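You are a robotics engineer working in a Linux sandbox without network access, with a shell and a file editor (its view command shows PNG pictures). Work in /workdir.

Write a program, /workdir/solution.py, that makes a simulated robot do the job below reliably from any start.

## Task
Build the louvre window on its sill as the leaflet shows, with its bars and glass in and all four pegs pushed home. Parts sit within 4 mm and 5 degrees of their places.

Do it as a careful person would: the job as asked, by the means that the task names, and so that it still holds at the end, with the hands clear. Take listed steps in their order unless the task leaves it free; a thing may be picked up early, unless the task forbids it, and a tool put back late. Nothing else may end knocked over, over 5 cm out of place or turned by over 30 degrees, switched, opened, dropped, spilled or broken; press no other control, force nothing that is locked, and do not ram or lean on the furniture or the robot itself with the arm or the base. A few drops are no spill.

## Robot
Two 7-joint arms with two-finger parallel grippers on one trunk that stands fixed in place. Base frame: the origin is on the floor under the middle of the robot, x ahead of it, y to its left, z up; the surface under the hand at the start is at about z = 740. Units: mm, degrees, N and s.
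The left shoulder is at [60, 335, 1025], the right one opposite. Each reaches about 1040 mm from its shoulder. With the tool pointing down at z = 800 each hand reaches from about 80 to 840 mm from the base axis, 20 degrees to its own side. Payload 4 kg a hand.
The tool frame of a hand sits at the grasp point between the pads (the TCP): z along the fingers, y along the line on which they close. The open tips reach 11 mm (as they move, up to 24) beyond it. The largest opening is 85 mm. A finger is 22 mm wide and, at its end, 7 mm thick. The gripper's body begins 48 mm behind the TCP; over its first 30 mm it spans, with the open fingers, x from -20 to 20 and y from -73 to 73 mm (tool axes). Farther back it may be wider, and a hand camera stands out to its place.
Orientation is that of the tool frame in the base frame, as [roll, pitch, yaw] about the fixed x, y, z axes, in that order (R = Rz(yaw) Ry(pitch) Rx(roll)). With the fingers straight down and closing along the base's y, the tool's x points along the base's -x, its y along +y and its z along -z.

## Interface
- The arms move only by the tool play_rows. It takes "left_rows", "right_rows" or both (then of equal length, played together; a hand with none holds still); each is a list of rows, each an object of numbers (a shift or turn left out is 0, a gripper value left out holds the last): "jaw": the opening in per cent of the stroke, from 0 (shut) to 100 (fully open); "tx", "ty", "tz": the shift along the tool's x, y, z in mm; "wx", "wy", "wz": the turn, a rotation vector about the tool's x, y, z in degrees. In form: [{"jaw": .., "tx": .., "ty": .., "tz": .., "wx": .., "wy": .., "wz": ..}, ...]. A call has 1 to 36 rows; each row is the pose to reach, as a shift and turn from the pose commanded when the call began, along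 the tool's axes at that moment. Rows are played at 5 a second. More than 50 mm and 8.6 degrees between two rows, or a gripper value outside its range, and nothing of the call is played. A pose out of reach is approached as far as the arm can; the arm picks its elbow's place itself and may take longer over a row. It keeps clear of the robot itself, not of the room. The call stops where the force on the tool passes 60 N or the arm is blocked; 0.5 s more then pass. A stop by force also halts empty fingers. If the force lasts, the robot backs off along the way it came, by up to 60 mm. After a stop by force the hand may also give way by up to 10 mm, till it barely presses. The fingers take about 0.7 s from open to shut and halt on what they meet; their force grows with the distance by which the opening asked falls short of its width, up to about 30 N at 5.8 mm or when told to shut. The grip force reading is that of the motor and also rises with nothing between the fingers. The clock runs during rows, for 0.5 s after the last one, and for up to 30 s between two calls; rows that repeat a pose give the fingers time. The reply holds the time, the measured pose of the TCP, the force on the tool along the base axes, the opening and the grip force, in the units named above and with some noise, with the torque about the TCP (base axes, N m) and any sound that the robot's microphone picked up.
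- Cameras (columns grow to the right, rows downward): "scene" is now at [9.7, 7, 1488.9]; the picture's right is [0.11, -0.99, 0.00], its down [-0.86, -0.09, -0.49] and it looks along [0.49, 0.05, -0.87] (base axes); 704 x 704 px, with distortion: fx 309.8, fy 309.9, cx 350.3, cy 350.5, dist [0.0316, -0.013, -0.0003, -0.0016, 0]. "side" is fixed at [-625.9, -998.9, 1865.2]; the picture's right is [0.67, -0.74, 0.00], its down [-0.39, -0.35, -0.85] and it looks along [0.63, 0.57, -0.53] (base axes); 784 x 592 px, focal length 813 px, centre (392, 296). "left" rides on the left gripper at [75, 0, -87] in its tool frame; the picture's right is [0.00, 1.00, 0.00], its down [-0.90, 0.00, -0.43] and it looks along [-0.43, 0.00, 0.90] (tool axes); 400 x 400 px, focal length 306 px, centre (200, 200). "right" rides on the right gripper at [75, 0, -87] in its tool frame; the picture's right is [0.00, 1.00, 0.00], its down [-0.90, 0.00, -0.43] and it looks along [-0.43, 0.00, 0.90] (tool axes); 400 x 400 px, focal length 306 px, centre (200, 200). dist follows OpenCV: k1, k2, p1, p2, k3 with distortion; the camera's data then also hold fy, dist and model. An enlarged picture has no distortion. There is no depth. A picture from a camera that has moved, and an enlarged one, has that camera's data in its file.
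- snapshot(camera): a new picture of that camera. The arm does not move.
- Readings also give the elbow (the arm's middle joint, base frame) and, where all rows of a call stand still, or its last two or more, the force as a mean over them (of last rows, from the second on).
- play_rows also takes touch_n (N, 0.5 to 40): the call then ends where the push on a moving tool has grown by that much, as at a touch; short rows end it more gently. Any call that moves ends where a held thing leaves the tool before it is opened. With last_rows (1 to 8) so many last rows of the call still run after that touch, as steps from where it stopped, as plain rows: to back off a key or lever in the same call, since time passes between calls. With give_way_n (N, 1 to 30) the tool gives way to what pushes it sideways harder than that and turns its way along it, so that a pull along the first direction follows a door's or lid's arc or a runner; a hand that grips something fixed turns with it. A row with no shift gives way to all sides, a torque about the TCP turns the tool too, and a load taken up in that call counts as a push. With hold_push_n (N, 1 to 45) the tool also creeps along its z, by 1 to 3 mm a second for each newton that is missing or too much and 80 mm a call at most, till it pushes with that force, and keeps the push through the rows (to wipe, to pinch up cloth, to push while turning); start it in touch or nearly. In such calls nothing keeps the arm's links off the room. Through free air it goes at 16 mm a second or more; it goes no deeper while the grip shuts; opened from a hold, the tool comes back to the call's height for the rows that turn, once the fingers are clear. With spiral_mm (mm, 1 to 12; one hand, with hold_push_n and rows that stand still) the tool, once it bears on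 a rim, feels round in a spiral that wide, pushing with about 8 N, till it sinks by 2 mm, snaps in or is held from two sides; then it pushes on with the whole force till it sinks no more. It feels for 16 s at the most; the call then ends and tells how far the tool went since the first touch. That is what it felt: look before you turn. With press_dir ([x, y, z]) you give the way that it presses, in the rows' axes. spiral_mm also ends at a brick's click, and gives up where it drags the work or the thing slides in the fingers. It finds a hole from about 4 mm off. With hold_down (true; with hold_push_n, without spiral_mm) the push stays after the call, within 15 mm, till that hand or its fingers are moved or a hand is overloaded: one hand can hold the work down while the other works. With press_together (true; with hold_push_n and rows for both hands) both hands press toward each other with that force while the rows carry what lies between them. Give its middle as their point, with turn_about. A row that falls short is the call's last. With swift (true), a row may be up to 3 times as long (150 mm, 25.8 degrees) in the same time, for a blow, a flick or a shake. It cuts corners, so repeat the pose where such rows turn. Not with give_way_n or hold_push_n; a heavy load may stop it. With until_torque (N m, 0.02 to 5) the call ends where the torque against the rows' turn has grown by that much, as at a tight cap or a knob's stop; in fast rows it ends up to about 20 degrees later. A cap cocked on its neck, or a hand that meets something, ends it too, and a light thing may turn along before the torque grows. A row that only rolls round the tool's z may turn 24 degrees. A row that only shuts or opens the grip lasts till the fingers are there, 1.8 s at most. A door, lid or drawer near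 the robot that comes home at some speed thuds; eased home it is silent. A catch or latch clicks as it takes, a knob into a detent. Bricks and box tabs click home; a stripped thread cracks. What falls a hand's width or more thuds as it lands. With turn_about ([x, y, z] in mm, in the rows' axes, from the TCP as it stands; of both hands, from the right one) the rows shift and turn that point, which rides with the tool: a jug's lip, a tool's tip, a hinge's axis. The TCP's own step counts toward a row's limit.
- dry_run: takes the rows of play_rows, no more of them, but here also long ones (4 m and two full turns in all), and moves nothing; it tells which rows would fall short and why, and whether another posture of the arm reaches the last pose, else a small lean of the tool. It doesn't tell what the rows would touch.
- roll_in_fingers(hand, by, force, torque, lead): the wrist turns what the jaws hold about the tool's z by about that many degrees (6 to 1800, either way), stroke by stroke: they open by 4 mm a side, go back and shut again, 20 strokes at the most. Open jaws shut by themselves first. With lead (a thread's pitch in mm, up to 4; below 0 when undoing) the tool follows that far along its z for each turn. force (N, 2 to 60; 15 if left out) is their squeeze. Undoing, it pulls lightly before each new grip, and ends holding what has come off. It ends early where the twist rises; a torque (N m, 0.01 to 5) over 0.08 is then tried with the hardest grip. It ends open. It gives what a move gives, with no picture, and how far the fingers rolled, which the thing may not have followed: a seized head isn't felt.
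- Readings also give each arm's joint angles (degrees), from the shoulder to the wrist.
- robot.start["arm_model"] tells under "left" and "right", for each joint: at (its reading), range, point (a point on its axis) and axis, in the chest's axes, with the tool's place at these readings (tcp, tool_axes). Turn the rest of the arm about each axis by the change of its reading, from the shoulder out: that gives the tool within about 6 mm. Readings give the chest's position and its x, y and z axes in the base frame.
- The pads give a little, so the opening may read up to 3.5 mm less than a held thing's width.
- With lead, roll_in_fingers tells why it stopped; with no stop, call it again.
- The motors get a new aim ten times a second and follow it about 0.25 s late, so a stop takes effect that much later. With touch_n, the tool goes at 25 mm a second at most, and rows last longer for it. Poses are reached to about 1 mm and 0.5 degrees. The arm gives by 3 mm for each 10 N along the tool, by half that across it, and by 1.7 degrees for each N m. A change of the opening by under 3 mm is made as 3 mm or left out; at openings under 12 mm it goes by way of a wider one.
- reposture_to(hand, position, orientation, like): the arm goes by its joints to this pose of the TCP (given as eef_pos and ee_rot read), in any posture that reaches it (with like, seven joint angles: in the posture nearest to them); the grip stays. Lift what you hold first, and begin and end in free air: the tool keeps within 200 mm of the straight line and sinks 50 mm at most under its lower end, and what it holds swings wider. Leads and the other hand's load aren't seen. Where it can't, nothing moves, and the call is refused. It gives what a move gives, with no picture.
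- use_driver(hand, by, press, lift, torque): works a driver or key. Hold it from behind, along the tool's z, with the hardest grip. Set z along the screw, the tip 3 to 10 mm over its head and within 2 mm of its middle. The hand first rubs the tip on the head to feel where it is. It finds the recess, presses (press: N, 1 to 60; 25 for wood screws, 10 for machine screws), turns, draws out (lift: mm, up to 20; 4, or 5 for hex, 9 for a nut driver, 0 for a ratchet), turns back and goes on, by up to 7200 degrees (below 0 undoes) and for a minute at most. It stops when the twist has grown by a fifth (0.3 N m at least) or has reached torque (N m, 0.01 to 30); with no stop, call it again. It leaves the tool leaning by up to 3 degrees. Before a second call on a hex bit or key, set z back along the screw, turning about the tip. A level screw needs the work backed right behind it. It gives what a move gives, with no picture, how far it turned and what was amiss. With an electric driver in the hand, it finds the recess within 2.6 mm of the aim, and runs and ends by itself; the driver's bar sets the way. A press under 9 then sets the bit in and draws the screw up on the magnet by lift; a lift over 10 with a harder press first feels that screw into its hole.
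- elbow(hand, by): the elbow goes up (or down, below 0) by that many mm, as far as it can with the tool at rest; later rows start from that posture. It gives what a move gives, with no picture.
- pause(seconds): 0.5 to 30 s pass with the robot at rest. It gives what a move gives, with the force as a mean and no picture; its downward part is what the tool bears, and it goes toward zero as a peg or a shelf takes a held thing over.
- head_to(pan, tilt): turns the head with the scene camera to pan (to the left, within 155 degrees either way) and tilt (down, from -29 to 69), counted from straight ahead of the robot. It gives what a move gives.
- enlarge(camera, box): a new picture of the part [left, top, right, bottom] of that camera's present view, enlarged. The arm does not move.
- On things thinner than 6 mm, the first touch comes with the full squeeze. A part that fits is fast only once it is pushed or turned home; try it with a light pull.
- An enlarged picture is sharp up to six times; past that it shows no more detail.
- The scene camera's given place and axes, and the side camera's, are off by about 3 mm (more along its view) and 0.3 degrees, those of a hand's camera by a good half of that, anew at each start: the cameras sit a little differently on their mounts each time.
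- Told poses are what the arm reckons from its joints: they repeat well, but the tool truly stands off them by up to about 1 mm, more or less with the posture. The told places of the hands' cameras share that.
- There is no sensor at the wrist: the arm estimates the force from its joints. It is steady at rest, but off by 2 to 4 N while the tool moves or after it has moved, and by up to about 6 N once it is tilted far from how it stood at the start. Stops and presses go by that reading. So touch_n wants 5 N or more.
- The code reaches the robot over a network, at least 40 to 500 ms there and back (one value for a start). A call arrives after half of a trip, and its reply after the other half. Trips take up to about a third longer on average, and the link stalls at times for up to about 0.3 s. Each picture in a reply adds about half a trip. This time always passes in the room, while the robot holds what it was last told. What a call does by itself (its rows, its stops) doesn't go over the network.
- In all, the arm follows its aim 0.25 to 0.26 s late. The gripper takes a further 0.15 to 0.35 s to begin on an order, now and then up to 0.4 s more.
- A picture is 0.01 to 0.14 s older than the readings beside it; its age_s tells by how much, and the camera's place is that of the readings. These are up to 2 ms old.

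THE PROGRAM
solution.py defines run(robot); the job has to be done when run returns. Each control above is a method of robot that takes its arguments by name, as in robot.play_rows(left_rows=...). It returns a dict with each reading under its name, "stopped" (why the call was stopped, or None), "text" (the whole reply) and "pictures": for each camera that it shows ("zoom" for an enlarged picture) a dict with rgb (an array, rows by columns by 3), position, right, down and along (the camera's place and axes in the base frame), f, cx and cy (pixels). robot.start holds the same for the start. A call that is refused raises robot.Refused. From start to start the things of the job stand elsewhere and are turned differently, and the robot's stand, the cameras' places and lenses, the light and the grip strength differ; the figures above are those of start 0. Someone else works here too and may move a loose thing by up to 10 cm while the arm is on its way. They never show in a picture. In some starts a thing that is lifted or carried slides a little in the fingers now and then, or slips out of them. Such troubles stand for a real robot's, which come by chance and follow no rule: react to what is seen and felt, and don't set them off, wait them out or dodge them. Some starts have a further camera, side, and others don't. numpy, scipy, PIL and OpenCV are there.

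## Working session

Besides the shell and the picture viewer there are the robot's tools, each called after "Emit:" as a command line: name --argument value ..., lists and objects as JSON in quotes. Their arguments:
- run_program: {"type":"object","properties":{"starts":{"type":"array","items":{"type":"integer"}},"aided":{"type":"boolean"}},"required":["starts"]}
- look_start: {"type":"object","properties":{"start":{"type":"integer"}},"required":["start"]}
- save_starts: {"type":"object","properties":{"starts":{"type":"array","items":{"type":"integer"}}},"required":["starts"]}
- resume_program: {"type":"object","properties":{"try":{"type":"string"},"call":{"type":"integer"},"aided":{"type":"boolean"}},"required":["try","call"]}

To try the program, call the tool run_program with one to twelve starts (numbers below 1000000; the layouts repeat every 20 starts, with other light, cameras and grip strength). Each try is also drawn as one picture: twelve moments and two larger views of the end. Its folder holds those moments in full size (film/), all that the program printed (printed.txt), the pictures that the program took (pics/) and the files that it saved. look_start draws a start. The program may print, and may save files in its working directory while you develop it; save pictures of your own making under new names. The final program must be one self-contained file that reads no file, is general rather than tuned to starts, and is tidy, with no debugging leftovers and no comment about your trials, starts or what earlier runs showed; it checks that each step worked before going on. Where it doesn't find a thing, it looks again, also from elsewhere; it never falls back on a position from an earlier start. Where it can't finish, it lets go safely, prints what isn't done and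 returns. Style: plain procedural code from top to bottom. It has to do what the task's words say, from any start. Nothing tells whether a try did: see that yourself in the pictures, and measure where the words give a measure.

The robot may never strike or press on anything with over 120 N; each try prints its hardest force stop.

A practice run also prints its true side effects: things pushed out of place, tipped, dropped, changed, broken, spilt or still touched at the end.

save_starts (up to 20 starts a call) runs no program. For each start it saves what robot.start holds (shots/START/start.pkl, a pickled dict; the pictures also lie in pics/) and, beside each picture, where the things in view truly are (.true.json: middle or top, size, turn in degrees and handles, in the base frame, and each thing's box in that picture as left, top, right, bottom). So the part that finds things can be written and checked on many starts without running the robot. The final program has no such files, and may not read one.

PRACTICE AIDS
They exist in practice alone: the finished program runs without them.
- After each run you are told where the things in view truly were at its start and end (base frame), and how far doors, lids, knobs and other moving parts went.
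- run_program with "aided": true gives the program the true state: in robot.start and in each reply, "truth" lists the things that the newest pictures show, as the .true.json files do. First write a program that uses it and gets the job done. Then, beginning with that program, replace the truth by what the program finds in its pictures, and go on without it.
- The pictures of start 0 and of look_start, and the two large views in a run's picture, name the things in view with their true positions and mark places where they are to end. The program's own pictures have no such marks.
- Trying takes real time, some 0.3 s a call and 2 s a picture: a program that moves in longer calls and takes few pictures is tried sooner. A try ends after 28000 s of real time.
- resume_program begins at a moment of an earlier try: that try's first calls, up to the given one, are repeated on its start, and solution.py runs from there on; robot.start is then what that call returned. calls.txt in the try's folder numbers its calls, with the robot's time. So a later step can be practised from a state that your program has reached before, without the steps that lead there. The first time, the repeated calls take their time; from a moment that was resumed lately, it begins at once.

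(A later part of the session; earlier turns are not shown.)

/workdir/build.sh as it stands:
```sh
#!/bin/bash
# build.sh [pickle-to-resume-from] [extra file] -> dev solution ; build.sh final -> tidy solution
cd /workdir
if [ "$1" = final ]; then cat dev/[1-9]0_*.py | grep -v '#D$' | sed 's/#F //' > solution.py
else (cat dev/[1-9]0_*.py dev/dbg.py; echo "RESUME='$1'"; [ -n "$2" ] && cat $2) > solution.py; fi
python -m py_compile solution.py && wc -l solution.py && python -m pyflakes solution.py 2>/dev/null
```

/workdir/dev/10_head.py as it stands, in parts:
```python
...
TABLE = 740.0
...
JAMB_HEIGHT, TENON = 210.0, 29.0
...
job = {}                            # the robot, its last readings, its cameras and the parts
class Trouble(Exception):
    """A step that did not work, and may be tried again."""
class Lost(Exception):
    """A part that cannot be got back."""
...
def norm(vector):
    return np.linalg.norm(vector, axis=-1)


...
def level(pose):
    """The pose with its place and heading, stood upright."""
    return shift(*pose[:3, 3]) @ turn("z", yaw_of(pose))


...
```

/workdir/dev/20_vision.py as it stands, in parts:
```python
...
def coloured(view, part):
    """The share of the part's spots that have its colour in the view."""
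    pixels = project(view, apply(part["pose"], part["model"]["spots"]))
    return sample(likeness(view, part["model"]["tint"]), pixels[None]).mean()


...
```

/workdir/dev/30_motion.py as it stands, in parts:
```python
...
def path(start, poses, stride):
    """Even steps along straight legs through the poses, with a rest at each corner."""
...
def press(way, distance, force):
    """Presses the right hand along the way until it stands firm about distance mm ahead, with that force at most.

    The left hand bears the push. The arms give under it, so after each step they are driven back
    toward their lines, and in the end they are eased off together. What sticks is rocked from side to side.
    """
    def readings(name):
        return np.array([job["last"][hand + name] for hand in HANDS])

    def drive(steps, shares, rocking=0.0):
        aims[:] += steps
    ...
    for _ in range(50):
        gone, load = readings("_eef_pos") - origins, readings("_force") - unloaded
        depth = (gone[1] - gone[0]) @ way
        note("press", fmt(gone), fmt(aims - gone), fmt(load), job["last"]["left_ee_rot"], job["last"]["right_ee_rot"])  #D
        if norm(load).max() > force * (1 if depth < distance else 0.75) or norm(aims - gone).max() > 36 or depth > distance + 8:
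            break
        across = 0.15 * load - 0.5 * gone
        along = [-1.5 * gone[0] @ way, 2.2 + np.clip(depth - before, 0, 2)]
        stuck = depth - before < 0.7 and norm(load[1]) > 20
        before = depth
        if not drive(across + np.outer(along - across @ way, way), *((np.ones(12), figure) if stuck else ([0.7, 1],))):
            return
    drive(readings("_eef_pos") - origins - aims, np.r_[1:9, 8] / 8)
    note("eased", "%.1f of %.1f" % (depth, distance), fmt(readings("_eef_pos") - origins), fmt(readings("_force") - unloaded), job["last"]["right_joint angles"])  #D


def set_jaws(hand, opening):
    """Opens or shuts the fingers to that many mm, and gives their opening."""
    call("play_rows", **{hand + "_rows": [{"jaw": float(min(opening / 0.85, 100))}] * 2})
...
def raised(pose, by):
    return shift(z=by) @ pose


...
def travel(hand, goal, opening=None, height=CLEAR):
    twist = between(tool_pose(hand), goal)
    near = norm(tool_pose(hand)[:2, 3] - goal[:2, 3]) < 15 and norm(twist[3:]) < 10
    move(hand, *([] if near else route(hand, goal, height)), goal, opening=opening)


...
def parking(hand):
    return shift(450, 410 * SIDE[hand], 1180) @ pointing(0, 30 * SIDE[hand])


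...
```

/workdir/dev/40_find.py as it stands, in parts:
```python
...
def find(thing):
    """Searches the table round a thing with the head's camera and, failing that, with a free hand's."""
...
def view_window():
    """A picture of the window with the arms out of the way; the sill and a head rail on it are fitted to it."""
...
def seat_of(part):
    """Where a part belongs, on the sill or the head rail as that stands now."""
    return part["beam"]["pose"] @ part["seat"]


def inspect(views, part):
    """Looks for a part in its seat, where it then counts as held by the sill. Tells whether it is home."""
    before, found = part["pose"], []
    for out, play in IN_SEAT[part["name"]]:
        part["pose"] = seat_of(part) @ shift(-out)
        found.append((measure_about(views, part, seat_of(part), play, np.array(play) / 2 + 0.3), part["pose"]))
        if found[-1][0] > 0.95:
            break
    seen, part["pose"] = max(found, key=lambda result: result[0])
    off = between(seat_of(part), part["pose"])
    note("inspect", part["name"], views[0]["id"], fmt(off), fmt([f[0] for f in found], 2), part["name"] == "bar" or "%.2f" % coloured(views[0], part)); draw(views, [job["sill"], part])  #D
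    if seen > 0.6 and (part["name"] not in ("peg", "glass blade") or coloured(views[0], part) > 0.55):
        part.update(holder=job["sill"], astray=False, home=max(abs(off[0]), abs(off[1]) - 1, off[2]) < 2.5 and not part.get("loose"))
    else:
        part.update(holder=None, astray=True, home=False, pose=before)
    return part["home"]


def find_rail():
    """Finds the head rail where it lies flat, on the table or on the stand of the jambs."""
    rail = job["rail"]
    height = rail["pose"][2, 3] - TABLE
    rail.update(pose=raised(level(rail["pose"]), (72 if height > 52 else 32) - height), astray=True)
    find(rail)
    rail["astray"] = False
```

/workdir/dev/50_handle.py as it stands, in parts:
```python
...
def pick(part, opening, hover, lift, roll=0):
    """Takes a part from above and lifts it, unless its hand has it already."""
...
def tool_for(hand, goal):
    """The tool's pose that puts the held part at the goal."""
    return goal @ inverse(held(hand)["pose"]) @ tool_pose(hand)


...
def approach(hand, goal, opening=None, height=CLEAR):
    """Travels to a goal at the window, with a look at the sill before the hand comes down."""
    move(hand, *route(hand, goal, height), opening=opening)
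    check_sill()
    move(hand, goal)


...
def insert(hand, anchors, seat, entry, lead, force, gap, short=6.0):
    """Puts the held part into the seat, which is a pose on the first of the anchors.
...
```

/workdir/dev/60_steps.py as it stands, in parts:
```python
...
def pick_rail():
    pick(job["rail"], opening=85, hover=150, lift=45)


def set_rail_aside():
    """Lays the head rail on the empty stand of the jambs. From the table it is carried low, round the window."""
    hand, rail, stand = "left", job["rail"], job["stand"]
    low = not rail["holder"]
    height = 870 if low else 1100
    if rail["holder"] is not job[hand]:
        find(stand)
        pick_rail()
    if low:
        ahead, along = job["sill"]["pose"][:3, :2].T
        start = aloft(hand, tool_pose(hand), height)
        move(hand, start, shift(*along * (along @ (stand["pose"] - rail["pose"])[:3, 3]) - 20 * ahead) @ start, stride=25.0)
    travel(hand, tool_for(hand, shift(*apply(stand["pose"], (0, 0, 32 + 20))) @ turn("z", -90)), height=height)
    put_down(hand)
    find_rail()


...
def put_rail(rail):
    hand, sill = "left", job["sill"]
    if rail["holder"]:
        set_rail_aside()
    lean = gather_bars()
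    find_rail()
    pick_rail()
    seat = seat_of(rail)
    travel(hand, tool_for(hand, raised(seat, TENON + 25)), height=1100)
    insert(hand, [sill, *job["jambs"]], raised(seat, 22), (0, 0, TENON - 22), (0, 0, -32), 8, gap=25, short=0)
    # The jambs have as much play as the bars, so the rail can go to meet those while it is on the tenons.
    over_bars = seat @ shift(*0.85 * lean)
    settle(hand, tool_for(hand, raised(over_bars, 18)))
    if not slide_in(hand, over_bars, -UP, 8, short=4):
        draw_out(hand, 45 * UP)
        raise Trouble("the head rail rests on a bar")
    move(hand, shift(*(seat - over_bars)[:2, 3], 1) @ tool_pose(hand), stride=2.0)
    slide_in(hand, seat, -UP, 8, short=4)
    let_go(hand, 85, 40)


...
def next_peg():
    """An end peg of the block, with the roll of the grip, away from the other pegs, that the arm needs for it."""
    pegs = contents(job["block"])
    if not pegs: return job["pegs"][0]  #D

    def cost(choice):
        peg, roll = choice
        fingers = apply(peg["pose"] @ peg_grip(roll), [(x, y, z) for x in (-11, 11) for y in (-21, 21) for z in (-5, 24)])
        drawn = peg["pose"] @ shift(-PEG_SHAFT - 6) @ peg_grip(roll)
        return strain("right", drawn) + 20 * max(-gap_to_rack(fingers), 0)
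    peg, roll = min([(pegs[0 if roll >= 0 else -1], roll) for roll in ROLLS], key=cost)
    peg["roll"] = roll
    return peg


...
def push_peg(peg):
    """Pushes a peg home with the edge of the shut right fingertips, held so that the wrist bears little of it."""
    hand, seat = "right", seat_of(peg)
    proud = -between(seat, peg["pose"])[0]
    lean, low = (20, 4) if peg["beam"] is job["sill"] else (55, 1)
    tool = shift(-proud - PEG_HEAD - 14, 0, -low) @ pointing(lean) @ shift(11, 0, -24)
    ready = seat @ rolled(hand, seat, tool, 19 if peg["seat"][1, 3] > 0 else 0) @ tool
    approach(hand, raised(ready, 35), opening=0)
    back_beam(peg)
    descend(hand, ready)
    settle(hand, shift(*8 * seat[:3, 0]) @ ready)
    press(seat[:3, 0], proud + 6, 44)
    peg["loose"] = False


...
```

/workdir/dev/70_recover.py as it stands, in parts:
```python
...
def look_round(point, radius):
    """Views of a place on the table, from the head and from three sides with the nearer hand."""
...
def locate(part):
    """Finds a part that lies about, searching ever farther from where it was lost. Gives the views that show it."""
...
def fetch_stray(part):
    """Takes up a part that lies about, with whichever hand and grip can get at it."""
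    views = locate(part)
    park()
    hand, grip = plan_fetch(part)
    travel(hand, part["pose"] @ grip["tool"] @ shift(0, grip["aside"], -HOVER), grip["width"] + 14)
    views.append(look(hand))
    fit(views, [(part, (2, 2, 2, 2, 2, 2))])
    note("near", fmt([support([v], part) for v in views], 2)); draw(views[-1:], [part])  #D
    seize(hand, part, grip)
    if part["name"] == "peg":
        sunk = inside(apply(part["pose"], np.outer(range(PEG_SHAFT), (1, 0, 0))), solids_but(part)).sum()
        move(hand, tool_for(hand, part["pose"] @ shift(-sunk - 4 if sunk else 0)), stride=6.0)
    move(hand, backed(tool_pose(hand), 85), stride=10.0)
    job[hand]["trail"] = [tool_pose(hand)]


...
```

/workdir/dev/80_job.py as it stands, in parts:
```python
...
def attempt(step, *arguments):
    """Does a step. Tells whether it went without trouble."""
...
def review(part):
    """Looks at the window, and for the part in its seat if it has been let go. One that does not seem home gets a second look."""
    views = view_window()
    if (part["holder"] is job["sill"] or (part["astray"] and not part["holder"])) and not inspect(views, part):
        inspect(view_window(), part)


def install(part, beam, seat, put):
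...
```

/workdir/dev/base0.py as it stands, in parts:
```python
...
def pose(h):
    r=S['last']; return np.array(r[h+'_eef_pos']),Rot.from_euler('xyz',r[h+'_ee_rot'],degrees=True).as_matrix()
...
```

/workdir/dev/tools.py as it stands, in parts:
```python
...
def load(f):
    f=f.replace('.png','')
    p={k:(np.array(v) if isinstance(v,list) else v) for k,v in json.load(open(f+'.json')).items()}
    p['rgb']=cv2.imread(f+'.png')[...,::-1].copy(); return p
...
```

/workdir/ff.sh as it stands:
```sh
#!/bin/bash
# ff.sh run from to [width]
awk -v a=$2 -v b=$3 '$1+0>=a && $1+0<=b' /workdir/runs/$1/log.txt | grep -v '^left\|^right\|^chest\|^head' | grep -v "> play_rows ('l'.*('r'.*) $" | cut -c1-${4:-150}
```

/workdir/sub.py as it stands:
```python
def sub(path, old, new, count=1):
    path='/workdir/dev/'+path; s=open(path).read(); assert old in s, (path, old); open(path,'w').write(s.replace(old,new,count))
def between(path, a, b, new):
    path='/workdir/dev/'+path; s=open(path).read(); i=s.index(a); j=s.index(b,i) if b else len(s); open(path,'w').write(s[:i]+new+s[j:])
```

```bash
cd /workdir && for s in 80 81; do echo == $s; grep -E "(bar rack|peg block|jamb stand|head rail|spot sill)" runs/050_start$s/log.txt | sed -E 's/\[[-0-9. ]*\] ([0-9.]+)$/\1/' | awk '{k=$2 $3 $4; print}' | python3 -c "
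import sys,re
last={}
for l in sys.stdin:
    m=re.match(r'(\d+) spot (.*?) \[.*?\] \[(.*?)\]\[(.*?)\] (.*)',l)
    if not m: continue
    p=[float(x) for x in m[3].split()]+[float(m[4].split()[2])]
    q=last.get(m[2])
    if q is None or max(abs(a-b) for a,b in zip(p,q))>3: print(m[1],m[2],p,m[5]); last[m[2]]=p
"; done; ./ff.sh 050_start80 266 380 170 | grep -v " press "
```

```text
== 80
4 sill [535.8, 62.7, 780.0, -3.29] 0.61
6 head rail [394.8, 64.8, 772.0, -0.43] 0.84
8 bar rack [498.2, -212.0, 780.0, 3.33] 0.89
10 peg block [618.7, -375.9, 777.0, -25.08] 0.90
12 jamb stand [524.9, 322.2, 780.0, -5.27] 0.88
56 sill [532.7, 62.0, 780.0, -3.22] 0.99
140 jamb stand [521.2, 317.2, 780.0, -5.22] 1.00
194 head rail [522.1, 318.0, 812.0, -89.94] 0.93
266 sill [529.8, 70.0, 780.0, -6.8] 0.33
267 sill [516.9, -14.2, 780.0, -0.32] 0.90
== 81
4 sill [610.8, 64.8, 780.0, -1.91] 0.71
6 head rail [451.1, 65.6, 772.0, 10.88] 0.86
8 bar rack [463.1, -199.3, 780.0, -8.53] 0.90
10 peg block [418.8, -366.7, 777.0, -26.32] 0.92
12 jamb stand [532.6, 314.8, 780.0, 3.33] 0.85
36 bar rack [454.2, -201.7, 780.0, -8.88] 0.98
56 sill [601.6, 59.0, 780.0, -2.24] 0.99
143 jamb stand [523.8, 309.7, 780.0, 2.98] 0.99
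178 head rail [442.7, 62.5, 772.0, 10.55] 0.99
195 head rail [526.2, 307.9, 812.0, -90.02] 0.99
200 peg block [409.7, -369.4, 777.0, -26.8] 0.98
265 sill [592.9, 67.5, 780.0, -5.25] 0.93
298 sill [586.5, 72.0, 780.0, -4.16] 0.42
299 sill [565.7, 79.6, 780.0, 4.55] 0.90
501 sill [564.0, 90.5, 780.0, 4.73] 0.88
508 head rail [507.0, 306.3, 812.0, -91.13] 0.37
510 head rail [528.4, 322.6, 812.0, -90.22] 0.41
512 head rail [507.1, 322.0, 812.0, -90.2] 0.40
514 head rail [515.6, 318.4, 812.0, -90.17] 0.28
266 spot sill [266] [529.8 70.0 780.0][-0.00 0.00 -6.80] [-3.9 7.7 -0.0 0.0 0.0 -3.4] 0.33
267 spot sill [267] [516.9 -14.2 780.0][-0.00 0.00 -0.32] [-11.7 -77.1 -0.0 -0.0 0.0 3.1] 0.90
268 spot sill [268] [517.1 -14.1 780.0][-0.00 0.00 -0.30] [0.1 0.1 -0.0 -0.0 0.0 0.0] 0.98
269 spot sill [269] [517.1 -14.1 780.0][-0.00 0.00 -0.30] [-0.0 0.0 -0.0 -0.0 0.0 -0.0] 0.96
269 inspect peg 269 [-42.3 2.4 -0.0 0.0 -0.0 -2.5] [0.40 1.00] 0.71
270 spot sill [270] [517.1 -14.1 780.0][-0.00 0.00 -0.30] [0.0 0.0 -0.0 -0.0 0.0 0.0] 0.95
270 inspect peg 270 [-42.3 2.3 -0.0 0.0 -0.0 -2.4] [0.57 1.00] 0.72
270 ==== SAVE peg1_2 call 270
271 spot head rail [271] [522.1 318.1 812.0][-0.00 -0.00 -89.91] [0.1 0.1 -0.0 -0.0 -0.0 0.0] 0.92
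272 spot head rail [272] [522.1 318.2 812.0][-0.00 -0.00 -89.91] [-0.1 -0.1 -0.0 -0.0 -0.0 0.0] 0.97
274 check 274 0.87 288 0.94
277 check 277 0.73 34 1.00
280 backed [12.6 0.1 -2.9] [1.3 -1.5 -1.5] [4.0, 55.6, -33.1, 77.3, 32.5, 56.5, 46.7] [405.0, 311.9, 1266.0]
306 eased 50.6 of 48.3 [-0.1 0.8 0.4 49.0 -0.9 -0.3] [1.3 1.2 0.3 -2.8 -1.0 -0.5] [39.1, 46.2, -22.4, 107.6, 89.1, 20.2, 41.3]
311 spot sill [311] [517.2 -13.7 780.0][-0.00 0.00 -0.27] [0.1 0.4 -0.0 -0.0 0.0 0.0] 0.91
311 inspect peg 311 [-0.2 0.0 -0.0 0.0 -0.0 -0.1] [1.00] 0.77
311 ==== SAVE peg2_0 call 311
312 spot head rail [312] [522.2 318.1 812.0][-0.00 -0.00 -89.91] [0.1 0.1 -0.0 -0.0 -0.0 -0.0] 0.91
313 spot head rail [313] [522.1 318.2 812.0][-0.00 -0.00 -89.91] [-0.1 -0.1 -0.0 -0.0 -0.0 0.0] 0.98
315 spot peg block [315] [616.6 -374.9 777.0][0.00 -0.00 -25.17] [0.4 -0.0 -0.0 -0.0 -0.0 0.1] 0.95
317 grip peg [-0.3 0.3 1.0] [-20.9, 45.6, -30.2, 106.5, 58.3, 32.1, 105.3]
318 aside [0.0 0.0 0.0] roll 0
321 check 321 0.74 314 0.97
324 check 324 0.80 250 0.97
327 backed [13.3 -1.0 -2.2] [1.2 0.5 -0.3] [23.9, 65.5, -30.0, 54.7, 14.7, 52.2, 47.7] [411.1, 181.0, 1201.9]
330 sight [329, 330] [-0.6 0.5 -0.1 -0.0 0.1 -0.0] held [0.99] [0.99 0.00] anchors [0.97 0.94] ['[-0.1 0.4 -0.3]', '[0.0 -0.1 0.1]']
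333 lined [0.04 -0.81 0.37] [-0.07 0.21 0.03] [15.4, 35.6, -27.4, 132.2, 81.8, 24.3, 64.4]
333 in [-34.96 -0.83 0.55 -0.07 0.21 0.03] [-0.4 -0.7 -0.7]
334    > play_rows ('r', '[393.8 -152.6 777.2]', '[-1.9 -0.2 -0.9]', 14.3) stopped in row 10 (right hand): TOUCH
335 in [-21.86 0.06 -0.15 0.02 0.21 -0.24] [-0.8 0.0 -1.6]
342 eased 5.5 of 0.0 [1.8 0.6 0.1 7.1 -0.5 -0.9] [1.0 -0.1 0.1 0.4 1.6 -1.0] [13.3, 36.7, -27.5, 129.4, 79.1, 24.5, 69.9]
348 spot sill [348] [517.9 -13.7 780.0][-0.00 0.00 0.08] [0.7 0.0 -0.0 -0.0 0.0 0.4] 0.95
348 inspect peg 348 [-37.7 0.6 0.3 0.0 0.0 -0.7] [0.58 1.00] 0.87
349 spot sill [349] [518.0 -13.7 780.0][-0.00 0.00 0.09] [0.0 -0.0 -0.0 -0.0 0.0 0.0] 0.94
349 inspect peg 349 [-37.7 0.5 0.3 0.0 0.0 -0.3] [0.51 0.99] 0.88
349 ==== SAVE peg2_1 call 349
350 spot head rail [350] [522.2 318.1 812.0][-0.00 -0.00 -89.92] [0.1 0.1 -0.0 -0.0 -0.0 -0.0] 0.91
351 spot head rail [351] [522.1 318.2 812.0][-0.00 -0.00 -89.91] [-0.1 -0.1 -0.0 -0.0 -0.0 0.0] 0.98
353 check 353 0.79 304 0.96
356 check 356 0.77 252 0.96
359 backed [13.5 -0.6 -2.7] [1.7 -0.5 -0.5] [24.2, 65.4, -28.8, 54.6, 13.4, 52.1, 48.2] [410.0, 179.0, 1203.1]
```

```bash
cd /workdir && ./ff.sh 050_start81 470 506 230 | grep -v "^[a-z]"; sed -n 474,500p runs/050_start81/calls.txt | awk '{printf "%s:%s(%s) ", $1, $2, substr($4,1,3)}'; echo; ./ff.sh 050_start81 232 266 150 | grep -v "^[a-z]" | tail -22;  sed -n 232,266p runs/050_start81/calls.txt | awk '{printf "%s:%s ", $1, $2}'
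```

```text
472 sight [471, 472] [1.8 -8.2 -7.2 0.9 1.7 2.7] held [0.62 0.49 0.77 0.39] [0.44 0.85] anchors [0.00 0.87 0.00 0.37 0.00 0.78] ['[-0.3 -0.0 -0.1]', '[0.0 -0.3 0.0]']
475 sight [474, 475] [-0.2 -2.8 2.1 0.9 -1.2 -1.3] held [0.95] [0.78 0.98] anchors [0.00 0.89 0.00 0.43 0.00 0.80] ['[0.0 0.0 -0.0]', '[-0.1 -0.4 0.3]']
478 sight [477, 478] [0.2 -0.3 -0.0 0.3 -0.4 -0.4] held [0.95] [0.80 0.98] anchors [0.00 0.87 0.00 0.38 0.00 0.82] ['[0.0 -0.0 0.0]', '[-0.1 -0.4 0.4]']
481 lined [-0.57 0.94 0.84] [-0.08 0.22 0.07] [0.0, 31.5, -38.6, 71.4, 10.1, 74.9, 49.5]
481 in [-0.36 1.03 12.84 -0.08 0.22 0.07] [1.3 -0.5 -2.0]
482 in [-0.23 0.54 -2.06 0.42 0.02 0.02] [1.8 -0.1 4.5]
483    > play_rows ('l', '[535.9 78.9 1033.2]', '[-2.0 -0.3 7.7]', 58.0) 
484    > play_rows ('l', '[537.5 79.0 1033.5]', '[-3.6 -1.6 8.0]', 58.0) 
485    > play_rows ('l', '[537.7 79.1 1033.5]', '[-3.7 -2.7 10.8]', 58.0) 
485 in [-0.28 -0.88 19.34 -0.08 0.41 -0.07] [-3.7 -2.7 10.8]
486    > play_rows ('l', '[537.7 79.2 1033.0]', '[-1.8 0.8 0.6]', 58.0) stopped in row 4 (left hand): TOUCH
487 in [0.45 -0.62 18.84 -0.28 0.41 -0.37] [-1.2 0.7 -2.0]
488    > play_rows ('l', '[537.8 78.7 1035.1]', '[0.1 0.0 -2.9]', 58.0) stopped in row 5 (left hand): TOUCH
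491    > play_rows ('l', '[538.2 78.2 1037.3]', '[2.1 -2.9 -10.5]', 58.0) 
492    > play_rows ('l', '[537.4 78.8 1041.4]', '[-0.5 2.2 -3.2]', 58.0) stopped in row 5 (left hand): TOUCH
496 TROUBLE the head rail rests on a bar
496 time_s: 887.2
496 ==== SAVE trouble496 call 496
501 spot sill [501] [564.0 90.5 780.0][0.00 0.00 4.73] [-1.2 9.0 0.0 0.0 0.0 -0.7] 0.88
501 ==== SAVE head_rail1_1 call 501
503    > play_rows ('l', '[525.4 309.6 803.9]', '[2.5 1.1 2.3]', 58.0) stopped in row 9 (left hand): TOUCH
474:851.5(enl) 475:851.6(enl) 476:853.4(pla) 477:853.5(enl) 478:853.6(enl) 479:856.0(pla) 480:857.0(pla) 481:857.9(pla) 482:860.5(pla) 483:861.5(pla) 484:862.5(pla) 485:863.4(pla) 486:864.9(pla) 487:866.0(pau) 488:867.5(pla) 489:868.5(pau) 490:869.5(pla) 491:874.9(pla) 492:876.4(pla) 493:877.5(pau) 494:878.9(pla) 495:884.2(pla) 496:887.2(pla) 497:887.3(enl) 498:887.4(enl) 499:887.5(enl) 500:893.2(pla) 
240 backed [12.7 0.2 -2.9] [3.3 0.4 0.6] [-1.6, 63.6, -35.3, 58.4, 34.4, 67.3, 61.8] [435.0, 346.9, 1215.0]
244 press [0.0 0.0 0.0 0.0 0.0 0.0] [0.0 0.0 0.0 0.0 0.0 0.0] [0.0 0.0 0.0 0.0 0.0 0.0] [180.0, 0.2, -92.5] [159.8, 19.3, 171.1]
245 press [0.0 0.0 0.0 1.2 -0.1 0.1] [0.0 0.0 0.0 1.0 0.0 -0.1] [0.0 -0.1 0.0 -1.4 -0.4 -0.8] [180.0, 0.2, -92.5] [159.8, 19.3, 171.1]
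246 press [0.0 0.0 0.0 5.1 -0.9 -0.3] [-0.0 -0.0 0.0 0.5 0.6 0.1] [-0.1 0.0 0.0 -1.4 -0.6 -0.8] [180.0, 0.2, -92.5] [159.8, 19.3, 171.1]
247 press [0.0 0.0 0.0 9.8 -0.6 -0.2] [-0.0 -0.0 -0.0 0.0 0.4 0.1] [0.1 -0.2 0.0 -1.7 -1.2 -0.9] [180.0, 0.2, -92.5] [159.8, 19.3, 171.1]
248 press [0.0 0.0 0.0 13.5 -1.4 -0.2] [-0.0 -0.0 0.0 0.5 1.0 0.0] [0.1 -0.1 0.1 -1.0 -1.0 -2.2] [180.0, 0.2, -92.5] [159.8, 19.3, 171.1]
249 press [0.0 0.0 0.0 14.8 -0.3 -1.1] [-0.0 -0.1 0.0 3.4 -0.0 0.7] [0.2 -0.2 -0.1 -3.7 0.0 -0.3] [180.0, 0.2, -92.5] [159.8, 19.1, 171.3]
250 press [0.0 0.0 0.0 15.0 -0.1 -1.0] [-0.0 -0.1 0.0 6.7 -0.5 1.1] [0.4 -0.1 -0.1 -6.5 -1.6 -0.1] [180.0, 0.2, -92.5] [159.9, 18.8, 171.5]
251 press [2.2 -0.5 0.2 16.9 1.8 -2.1] [-2.2 0.4 -0.2 7.1 -3.0 2.7] [6.4 -1.3 -5.6 -8.3 4.6 -1.9] [-179.8, 0.1, -92.4] [159.6, 19.5, 171.2]
252 press [1.6 -0.2 1.0 18.4 1.4 -1.3] [-4.9 0.3 -2.0 7.8 -3.3 2.6] [8.4 -1.0 -2.8 -6.6 4.9 -0.7] [-179.4, 0.1, -92.5] [159.7, 18.6, 171.6]
253 press [1.3 0.0 1.0 18.4 1.5 -1.2] [-7.0 0.1 -2.9 12.0 -3.9 3.1] [12.7 -2.0 -3.0 -10.9 3.1 -0.7] [-179.1, 0.1, -92.4] [159.8, 18.2, 171.9]
254 press [1.2 0.1 1.1 18.6 1.4 -1.1] [-8.9 -0.1 -3.9 14.3 -4.6 3.5] [16.5 -2.4 -3.3 -14.7 1.7 0.2] [-178.8, 0.1, -92.4] [159.9, 18.1, 172.1]
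255 press [1.4 0.1 1.1 18.6 1.4 -1.0] [-10.9 -0.4 -5.0 16.7 -5.6 4.0] [19.0 -1.3 -2.8 -16.0 3.6 -1.1] [-178.6, 0.1, -92.4] [159.9, 17.9, 172.3]
256 press [1.2 0.3 1.2 18.5 1.4 -1.0] [-12.8 -0.7 -6.0 19.0 -6.3 4.3] [22.3 -1.6 -2.9 -18.7 2.2 0.0] [-178.3, 0.1, -92.4] [159.9, 17.7, 172.4]
257 press [1.1 0.3 1.2 18.5 1.3 -0.9] [-14.5 -0.9 -7.1 21.3 -7.1 4.7] [23.6 -1.7 -1.1 -21.0 2.3 0.5] [-178.2, 0.1, -92.4] [159.9, 17.6, 172.6]
258 press [-0.2 0.8 1.3 17.6 0.5 -1.1] [-14.8 -1.6 -7.9 24.4 -7.2 5.4] [24.3 -0.9 -1.0 -26.3 2.1 -0.9] [-178.1, 0.1, -92.4] [160.0, 17.3, 172.9]
259 press [-2.0 1.4 0.7 28.3 -6.5 3.0] [-12.7 -2.6 -8.1 16.4 -0.7 1.7] [22.1 1.2 1.7 -21.4 -7.0 7.1] [-178.3, 0.2, -92.4] [160.3, 17.9, 171.8]
260 eased 30.6 of 15.3 [-1.8 1.4 0.5 28.0 -7.6 2.2] [1.1 0.8 -1.2 -1.1 -0.5 0.8] [35.3, 56.7, -28.2, 81.9, 62.9, 29.7, 76.1]
265 spot sill [265] [592.9 67.5 780.0][-0.00 0.00 -5.25] [-9.0 8.2 -0.0 0.0 0.0 -3.0] 0.93
265 inspect peg 265 [-0.4 -0.1 -0.1 0.0 -0.0 0.1] [0.98] 0.88
265 ==== SAVE peg2_0 call 265
266 spot head rail [266] [526.2 307.9 812.0][-0.00 -0.00 -90.05] [0.2 -0.0 -0.0 -0.0 -0.0 -0.0] 0.99
232:412.9 233:418.2 234:418.3 235:420.9 236:423.8 237:423.9 238:426.4 239:428.5 240:430.7 241:433.1 242:434.0 243:435.0 244:436.0 245:436.9 246:437.9 247:438.9 248:440.0 249:440.9 250:441.9 251:442.9 252:443.8 253:444.8 254:445.8 255:446.7 256:447.7 257:448.7 258:451.6 259:454.6 260:457.0 261:458.2 262:460.5 263:465.3 264:471.3 265:471.3 266:471.9 
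```

```bash
cd /workdir && python - <<'EOF'
import re,glob
import numpy as np
R=[]
for f in sorted(glob.glob('runs/0[45]*/log.txt')):
    prev=None
    for l in open(f):
        m=re.match(r'(\d+) eased ([-\d.]+) of ([\d.]+)',l)
        if m and float(m[3])>0:
            a=re.findall(r'\[(.*?)\]',prev); ld=np.array(a[2].split(),float).reshape(2,3); ai=np.array(a[1].split(),float).reshape(2,3)
            R.append((round(float(m[2])-float(m[3]),1),round(np.linalg.norm(ld,axis=1).max()),round(np.linalg.norm(ai,axis=1).max()),f[5:-8]+':'+m[1]))
        prev=l
R.sort(); print(len(R)); print(R[:8]); print(R[-10:]); print(sorted(r[1] for r in R)[:12])
S=[]
for f in sorted(glob.glob('runs/0[45]*/log.txt')):
    for l in open(f):
        m=re.match(r'(\d+) inspect peg \d+ \[(.*?)\] \[(.*?)\]',l)
        if m: S.append((max(map(float,m[3].split())),float(m[2].split()[0]),f[5:-8]+':'+m[1]))
S.sort(); print(len(S),S[:16])
EOF
```

```text
Traceback (most recent call last):
  File "<stdin>", line 9, in <module>
ValueError: cannot reshape array of size 3 into shape (2,3)
```

```bash
cd /workdir && ./ff.sh 050_start81 455 470 200 | grep -v "^[a-z]"; sed -n 458,472p runs/050_start81/calls.txt | awk '{printf "%s:%s(%s) ", $1, $2, substr($4,1,3)}'; echo; python - <<'EOF'
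import re,glob
import numpy as np
R=[]
for f in sorted(glob.glob('runs/0[45]*/log.txt')):
    prev=None
    for l in open(f):
        m=re.match(r'(\d+) eased ([-\d.]+) of ([\d.]+)',l)
        if m and float(m[3])>0:
            a=re.findall(r'\[(.*?)\]',prev); ld=np.array(a[2].split(),float).reshape(2,3); ai=np.array(a[1].split(),float).reshape(2,3)
            R.append((round(float(m[2])-float(m[3]),1),round(np.linalg.norm(ld,axis=1).max()),round(np.linalg.norm(ai,axis=1).max()),f[5:-8]+':'+m[1]))
        if ' press ' in l: prev=l
R.sort(); print(len(R)); print(R[:8]); print(R[-10:]); print(sorted(r[1] for r in R)[:12])
S=[]
for f in sorted(glob.glob('runs/0[45]*/log.txt')):
    for l in open(f):
        m=re.match(r'(\d+) inspect peg \d+ \[(.*?)\] \[(.*?)\]',l)
        if m: S.append((max(map(float,m[3].split())),float(m[2].split()[0]),f[5:-8]+':'+m[1]))
S.sort(); print(len(S),S[:16])
EOF
```

```text
455 spot sill [455] [566.0 81.6 780.0][0.00 0.00 5.40] [0.1 -0.1 0.0 -0.0 0.0 -0.0] 0.87
459 LEANS [6.1 0.1] [6.2 -0.4] [5.9 -0.2] [6.1 -0.3] [5.9 2.0]
461 spot head rail [461] [526.2 307.9 812.0][-0.00 -0.00 -90.06] [0.1 -0.1 -0.0 -0.0 -0.0 -0.0] 0.99
462 spot head rail [462] [526.2 308.0 812.0][-0.00 -0.00 -90.06] [-0.1 0.1 -0.0 -0.0 -0.0 0.0] 1.00
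464 spot head rail [464] [525.2 308.2 812.0][-0.00 -0.00 -89.95] [-0.3 -1.0 -0.0 -0.0 0.0 0.1] 0.96
466 grip head rail [1.4 0.6 1.5] [-25.0, 57.2, -51.8, 86.3, 41.0, 70.3, 144.6]
467    > play_rows ('l', '[525.0 297.4 809.8]', '[-2.5 -26.6 4.4]', 58.0) 
468 SHORT left [-1.2 8.4 2.8 -2.8 -0.2 -0.9] [-25.3, 53.6, -53.6, 83.8, 38.1, 75.9, 146.5] 0
458:823.1(pla) 459:823.2(enl) 460:829.2(pla) 461:829.2(enl) 462:830.3(enl) 463:834.6(pla) 464:834.6(enl) 465:836.2(pla) 466:839.0(pla) 467:841.1(pla) 468:842.4(pla) 469:847.8(pla) 470:848.8(pla) 471:848.8(enl) 472:848.9(enl) 
36
[(-0.2, 47, 37, '050_start93:515'), (0.0, 33, 23, '050_start96:597'), (0.4, 37, 26, '050_start96:669'), (0.6, 35, 23, '045_start22:601'), (0.6, 36, 21, '050_start92:589'), (0.7, 34, 24, '050_start86:575'), (0.7, 35, 28, '045_start22:260'), (0.8, 38, 26, '050_start93:583')]
[(2.4, 33, 30, '045_start55:259'), (2.5, 36, 25, '043_start66:469'), (2.8, 34, 25, '050_start81:336'), (2.9, 34, 32, '043_start66:308'), (3.0, 35, 34, '050_start86:288'), (4.5, 34, 35, '045_start71:277'), (4.6, 33, 24, '040_start61:309'), (8.4, 2, 1, '050_start80:261'), (11.0, 5, 2, '050_start86:359'), (15.3, 24, 17, '050_start81:260')]
[2, 5, 24, 33, 33, 33, 33, 33, 33, 33, 33, 33]
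126 [(0.41, -6.6, '050_start80:583'), (0.56, -11.4, '050_start80:582'), (0.74, -1.6, '050_start86:367'), (0.84, 0.3, '045_start72:312'), (0.93, 0.7, '050_start80:392'), (0.93, 0.9, '040_start79:258'), (0.95, -0.2, '050_start92:279'), (0.96, -41.4, '050_start96:361'), (0.96, -40.8, '045_start55:221'), (0.96, -37.8, '050_start96:282'), (0.97, -31.1, '040_start77:280'), (0.98, -29.5, '050_start81:302'), (0.98, -28.7, '050_start81:301'), (0.98, -0.4, '050_start81:265'), (0.98, -0.1, '040_start61:248'), (0.99, -41.9, '045_start72:270')]
```

```bash
cd /workdir && cat dev/v.py; python dev/v.py 050_start81 461,464,472,497 500
```

```text
exec(open('/workdir/dev/off.py').read())
V=load_views(sys.argv[1]); ids=[int(x) for x in sys.argv[2].split(',')]; size=int(sys.argv[3]) if len(sys.argv)>3 else 400
ims=[cv2.resize(cv2.imdecode(V[i]['rgb'],1),(size,size)) for i in ids]
for im,i in zip(ims,ids): cv2.putText(im,str(i),(5,20),0,.7,(0,255,255),2)
sheet(ims,min(4,len(ims)))
```

View /tmp/a.png

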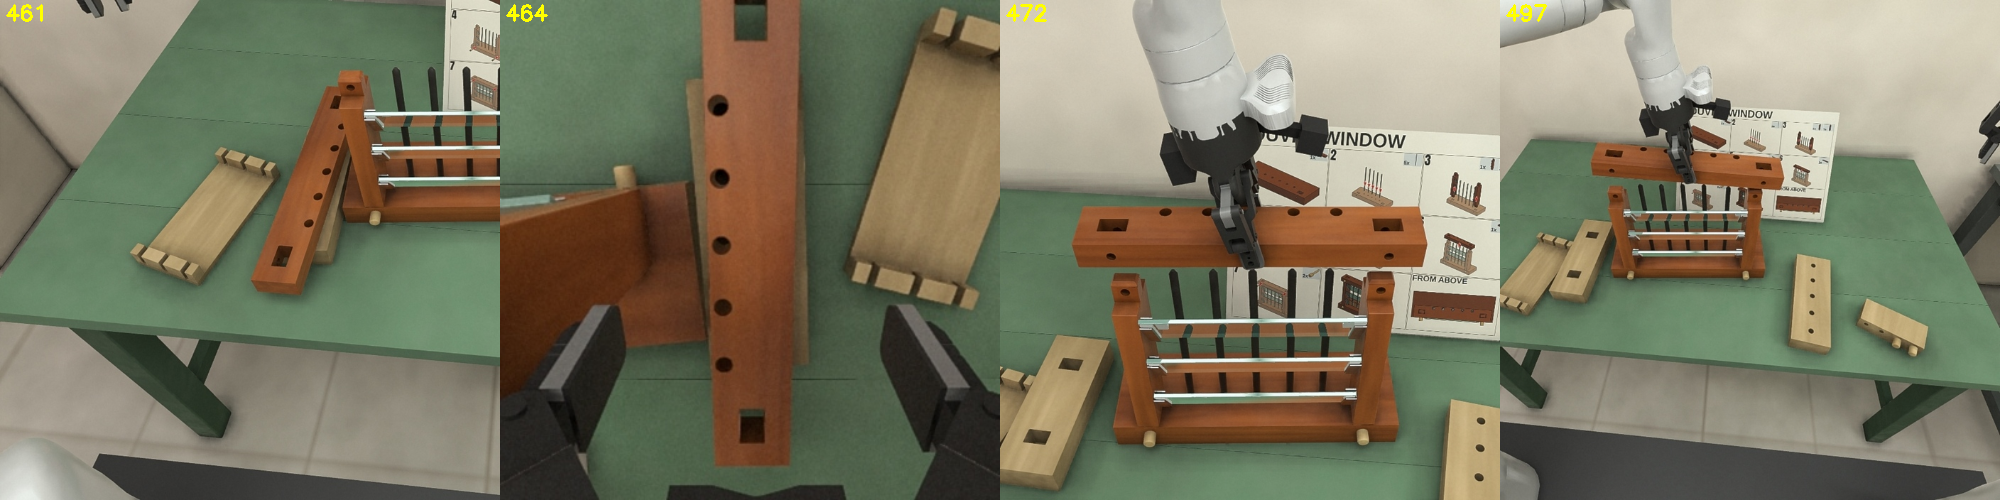

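```bash
cd /workdir && grep -h -A1 " grip " runs/0[345]*/log.txt | grep " > play" | cut -c1-110 | awk '{print}' | sort -t'[' -k3 | head -20; grep -h " grip " runs/0[345]*/log.txt | wc -l; grep -h "of 0.0" runs/0[45]*/log.txt | awk '{print $3}' | sort -n | tr '\n' ' '; echo; grep -h -B1 "press \[0.0 0.0 0.0 0.0 0.0 0.0\]" runs/0[45]*/log.txt | grep " in " | awk '{print $3}' | tr -d '[' | sort -n | tr '\n' ' '; cat dev/off.py | head -40; cat dev/fuse.py
```

```text
193    > play_rows ('l', '[516.7 329.5 806.4]', '[-0.1 0.2 -1.2]', 58.0) stopped in row 10 (left hand): TOUCH
209    > play_rows ('l', '[517.0 330.5 806.6]', '[-0.1 1.0 -1.6]', 58.0) stopped in row 9 (left hand): TOUCH
320    > play_rows ('l', '[405.4 75.8 770.2]', '[-0.1 2.1 9.4]', 57.9) 
174    > play_rows ('l', '[401.9 63.6 766.7]', '[-0.2 -0.1 -2.3]', 58.0) stopped in row 7 (left hand): TOUCH
170    > play_rows ('l', '[500.2 309.6 813.0]', '[-0.2 -0.2 -4.1]', 58.0) stopped in row 8 (left hand): TOUCH
190    > play_rows ('l', '[504.0 294.3 805.8]', '[-0.2 -1.1 -2.5]', 58.0) stopped in row 10 (left hand): TOUCH
172    > play_rows ('l', '[504.0 321.6 806.0]', '[-0.3 2.6 -2.2]', 58.1) stopped in row 10 (left hand): TOUCH
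126    > play_rows ('l', '[505.7 321.0 805.3]', '[-0.4 0.3 -3.4]', 58.1) stopped in row 10 (left hand): TOUCH
319    > play_rows ('l', '[368.4 64.4 765.8]', '[-0.4 0.9 -4.1]', 58.0) stopped in row 7 (left hand): TOUCH
448    > play_rows ('l', '[464.8 319.9 850.8]', '[-0.4 2.6 -6.5]', 57.9) 
173    > play_rows ('l', '[390.3 64.3 766.4]', '[-0.5 -0.8 -4.1]', 58.0) stopped in row 7 (left hand): TOUCH
71    > play_rows ('l', '[505.8 321.2 806.0]', '[-0.5 0.9 -3.3]', 58.1) stopped in row 10 (left hand): TOUCH
320    > play_rows ('l', '[464.5 322.5 806.7]', '[-0.6 0.5 -4.9]', 57.9) stopped in row 10 (left hand): TOUCH
176    > play_rows ('l', '[507.1 321.1 806.1]', '[-0.6 2.0 -3.5]', 58.1) stopped in row 10 (left hand): TOUCH
226    > play_rows ('l', '[503.5 296.7 805.7]', '[-0.7 -0.3 -2.5]', 58.1) stopped in row 10 (left hand): TOUCH
231    > play_rows ('l', '[462.2 305.7 806.3]', '[-0.7 1.7 -3.0]', 57.9) stopped in row 9 (left hand): TOUCH
171    > play_rows ('l', '[347.0 42.4 766.0]', '[-0.8 0.3 -4.5]', 58.1) stopped in row 7 (left hand): TOUCH
426    > play_rows ('l', '[467.5 319.8 851.7]', '[-0.8 2.1 -7.4]', 57.9) 
81    > play_rows ('r', '[481.3 -209.7 1062.1]', '[-0.9 -0.1 0.5]', 0.0) stopped in row 6 (right hand): the he
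177    > play_rows ('l', '[517.6 330.3 806.5]', '[-0.9 0.3 -1.3]', 58.0) stopped in row 9 (left hand): TOUCH
559
0.3 0.5 0.5 0.9 1.1 1.3 1.7 1.9 1.9 2.3 3.0 3.2 3.7 4.1 4.1 4.9 5.0 5.1 5.2 5.2 5.3 5.3 5.3 5.4 5.5 5.5 5.5 5.6 5.7 5.8 5.9 5.9 5.9 6.4 8.0 8.8 8.9 10.3 10.4 10.9 11.1 
-22.84 -22.56 -22.50 -22.49 -22.22 -22.18 -22.14 -22.06 -22.06 -22.00 -21.97 -21.95 -21.92 -21.87 -21.86 -21.83 -21.79 -21.75 -21.74 -21.73 -21.72 -21.69 -21.53 -21.37 -21.13 -21.09 -21.01 -21.00 -20.99 -20.51 -20.44 -20.33 -17.54 -17.19 -11.03 2.85 3.84 4.06 4.09 4.10 4.39 import sys; sys.path.insert(0,"/workdir/dev")
import glob, time, pickle, sys
src=''.join(open(f).read() for f in sorted(glob.glob('/workdir/dev/[1-8]0_*.py')))
exec(compile(src,'lib','exec'))
np.set_printoptions(precision=2,suppress=True,linewidth=170)
def fmt(a,n=1): return '['+' '.join('%.*f'%(n,x) for x in np.ravel(a))+']'
def pp(P): return fmt(P[:3,3])+fmt(Rotation.from_matrix(P[:3,:3]).as_euler('xyz',degrees=True),2)
def unpack(d):
    v=dict(d); rgb=cv2.imdecode(d['rgb'],1); v['rgb']=rgb; v.update(develop(rgb)); return v
def survey(path):
    rec=pickle.load(open(path,'rb')); job.clear(); job.update(rec['job'],parts=[]); V={}
    for d in rec['views']: V.setdefault(d['tag'],[]).append(unpack(d))
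    T={}
    for t in rec['truth']: T.setdefault(t['name'],[]).append(t)
    return V,T
def overlay(view,parts,size=600):
    k=size/view['rgb'].shape[0]; im=cv2.resize(view['rgb'][...,::-1],None,fx=k,fy=k,interpolation=cv2.INTER_CUBIC)
    for part in parts:
        P,way,off=match_edges(view,part,1.0)
        for u,o in zip(project(view,apply(part['pose'],P))*k-.5,off):
            cv2.circle(im,(int(u[0]*16),int(u[1]*16)),18,(0,255,0) if abs(o)<0.7 else (255,0,255),-1,cv2.LINE_AA,4)
    return im
def sheet(ims,cols,path='/tmp/a.png'):
    ims=list(ims); ims+=[ims[0]*0]*(-len(ims)%cols)
    cv2.imwrite(path,np.vstack([np.hstack(ims[i:i+cols]) for i in range(0,len(ims),cols)]))

SILL=beam_model(124,370,40,-33,(18.8,28.8),5.25,-15); RAIL=beam_model(58,350,32,0,(19.6,29.6),6.4,-16)
def calib(V,T):
    s=T['window sill'][0]; r=T['head rail'][0]
    sill=new_part('sill',SILL,shift(*s['centre'][:2],780)@turn('z',s['yaw']+90)); rail=new_part('rail',RAIL,shift(*r['centre'][:2],772)@turn('z',r['yaw']+90))
    vs=V['sill']+V['rail']+V['cal']; fl=(10,10,0,0,0,5)
    for reach in(6,2):
        m=fit(vs,[(sill,fl),(rail,fl)],reach,{'scene':(4,4,6,.4,.4,.4),'left':(2,2,2,.25,.25,.25),'right':(2,2,2,.25,.25,.25)})
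        for c in m: job[c]['mount']=m[c]
    for l in V.values():
        for v in l: v['pose']=v['told']@job[v['camera']]['mount']
    return sill,rail
def onplane(view,px,z):
    d=view['pose'][:3,:3]@np.r_[(np.array(px)-view['centre'])/view['f'],1]; e=view['pose'][:3,3]; return e+d*(z-e[2])/d[2]
def fit_params(views,part,make,p0,slack,pslack,reach=3):
FUSES={'bars':1,'jambs':0,'pegs':0,'blades':2,'rail':1}
_build=build
def build():
    r=np.random.default_rng(int(abs(job['sill']['pose'][0,3])*1000))
    if not job.get('fused'):
        for k,n in FUSES.items():
            ps=job[k] if k!='rail' else [job[k]]
            for i in r.permutation(len(ps))[:n]:
                if not ps[i]['home']: ps[i]['fuse']=int(r.integers(14,28) if k=='pegs' else r.integers(5,17))
    job['fused']=True
    _build()
```

```bash
cd /workdir && rm -rf bak6 && cp -r dev bak6 && python - <<'EOF'
import sys; sys.path.insert(0,'/workdir')
from sub import *
sub('dev/30_motion.py','''    """Presses the right hand along the way until it stands firm about distance mm ahead, with that force at most.
''','''    """Presses the right hand along the way, with that force at most. Tells whether it stood firm about distance mm ahead.
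''')
sub('dev/30_motion.py','''        stuck = depth - before < 0.7 and norm(load[1]) > 20
''','''        stuck = depth < min(before + 0.7, distance - 1.5) and norm(load[1]) > 20
''')
sub('dev/30_motion.py','''([0.7, 1],))):
            return
''','''([0.7, 1],))):
            return False
''')
sub('dev/30_motion.py','''job["last"]["right_joint angles"])  #D


def set_jaws''','''job["last"]["right_joint angles"])  #D
    return -3 < depth - distance < 7


def set_jaws''')
sub('dev/60_steps.py','''    press(seat[:3, 0], proud + 6, 44)
    peg["loose"] = False
''','''    peg["loose"] = not press(seat[:3, 0], proud + 6, 44)
''')
sub('dev/40_find.py','''    if seen > 0.6 and (part["name"] not in ("peg", "glass blade") or coloured(views[0], part) > 0.55):''',
'''    small = part["name"] in ("peg", "glass blade")
    if seen > (0.8 if part["name"] == "peg" else 0.6) and (not small or coloured(views[0], part) > 0.55):''')
between('dev/40_find.py','def find_rail():',None,'''def find_rail():
    """Finds the head rail where it lies flat, on the table or on the stand of the jambs."""
    rail = job["rail"]
    pose, rail["astray"] = level(rail["pose"]), True
    for top in sorted((TABLE + 32, TABLE + 72), key=lambda z: abs(z - pose[2, 3])):
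        rail["pose"] = raised(pose, top - pose[2, 3])
        if attempt(find, rail):
            rail["astray"] = False
            return
    raise Trouble("the head rail does not lie flat where it was left")
''')
sub('dev/60_steps.py','''    if rail["holder"] is not job[hand]:
        find(stand)
        pick_rail()
''','''    if rail["holder"] is job[hand]:
        travel(hand, parking(hand))
    find(stand)
    pick_rail()
''')
sub('dev/60_steps.py','pick(job["rail"], opening=85, hover=150, lift=45)','pick(job["rail"], opening=74, hover=150, lift=45)')
sub('dev/60_steps.py','''    travel(hand, tool_for(hand, raised(seat, TENON + 25)), height=1100)''','''    approach(hand, tool_for(hand, raised(seat, TENON + 25)), height=1100)''')
sub('dev/80_job.py','''    if (part["holder"] is job["sill"] or (part["astray"] and not part["holder"])) and not inspect(views, part):
        inspect(view_window(), part)
''','''    if (part["holder"] is job["sill"] or (part["astray"] and not part["holder"])) and not inspect(views, part):
        missed = part["astray"] and part["name"] == "peg"
        inspect(look_round(seat_of(part)[:3, 3], 70) if missed else view_window(), part)
''')
sub('dev/70_recover.py','''    views = locate(part)
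''','''    for holder in (job["rack"], job["block"], job["stand"]):
        attempt(find, holder)
    views = locate(part)
''')
sub('dev/60_steps.py','''    if not pegs: return job["pegs"][0]  #D
''','''    if not pegs: return job["pegs"][0]  #D
    find(job["rack"])
    find(job["block"])
''')
EOF
cat > dev/hook1.py <<'EOF'
def dev_hook():
    peg=[p for p in job['pegs'] if 'seat' in p and not p['home']][0]
    review(peg)
def put_blade(b): raise Lost('stop here')
EOF
./build.sh /workdir/runs/050_start86/job_peg2_1.pkl dev/hook1.py
```

```text
1904 solution.pyTraceback (most recent call last):
  File "<stdin>", line 3, in <module>
  File "/workdir/sub.py", line 2, in sub
    path='/workdir/dev/'+path; s=open(path).read(); assert old in s, (path, old); open(path,'w').write(s.replace(old,new,count))
                                 ~~~~^^^^^^
FileNotFoundError: [Errno 2] No such file or directory: '/workdir/dev/dev/30_motion.py'
```

Emit:
resume_program --try "050_start86" --call 361

```text
start 86: the program ran to its end; ended at 1280 s after 192 calls; force stops 0; side effects: none; picture: runs/068_start86/film.png
truly, at the start (base frame, mm): window sill middle [592.0, 39.0, 760.0], turned -92.0 degrees; left jamb middle [459.0, 322.0, 885.0], turned -93.0 degrees; right jamb middle [580.0, 328.0, 885.0], turned -93.0 degrees; burglar bar middle [455.0, -211.0, 875.0], turned -89.0 degrees; burglar bar middle [497.0, -204.0, 875.0], turned -89.0 degrees; burglar bar middle [539.0, -209.0, 875.0], turned -89.0 degrees; burglar bar middle [581.0, -202.0, 875.0], turned -89.0 degrees; burglar bar middle [622.0, -207.0, 875.0], turned -89.0 degrees; glass blade middle [518.0, 525.0, 788.0], turned 22.0 degrees; glass blade middle [531.0, 491.0, 788.0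], turned 22.0 degrees; glass blade middle [544.0, 458.0, 788.0], turned 22.0 degrees; head rail middle [371.0, 36.0, 756.0], turned -91.0 degrees; frame peg middle [540.0, -300.0, 763.0], turned -95.0 degrees; frame peg middle [537.0, -332.0, 763.0], turned -95.0 degrees; frame peg middle [534.0, -364.0, 763.0], turned -95.0 degrees; frame peg middle [531.0, -396.0, 763.0], turned -95.0 degrees
truly, at the end (base frame, mm): window sill middle [566.0, 44.0, 760.0], turned -81.0 degrees; left jamb middle [512.0, 170.0, 885.0], turned -81.0 degrees; right jamb middle [554.0, -92.0, 885.0], turned -81.0 degrees; burglar bar middle [542.0, 132.0, 877.0], turned -72.0 degrees; burglar bar middle [549.0, 89.0, 877.0], turned -72.0 degrees; burglar bar middle [553.0, 42.0, 877.0], turned -72.0 degrees; burglar bar middle [563.0, 2.0, 877.0], turned -72.0 degrees; burglar bar middle [570.0, -41.0, 877.0], turned -72.0 degrees; glass blade middle [518.0, 525.0, 788.0], turned 22.0 degrees; glass blade middle [531.0, 491.0, 788.0], turned 22.0 degrees; glass blade middle [544.0, 458.0, 788.0], turned 22.0 degrees; head rail middle [520.0, 325.0, 796.0], turned -180.0 degrees; frame peg middle [540.0, -301.0, 763.0], turned -95.0 degrees; frame peg middle [537.0, -333.0, 763.0], turned -96.0 degrees; frame peg middle [501.0, -123.0, 755.0], turned 116.0 degrees; frame peg middle [500.0, 174.0, 765.0], turned -81.0 degrees
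Trouble: the head rail slipped out of the fingers.
Stopping, as cannot find the peg.
Not in place: head rail, glass blade, glass blade, glass blade, peg, peg, peg.
```

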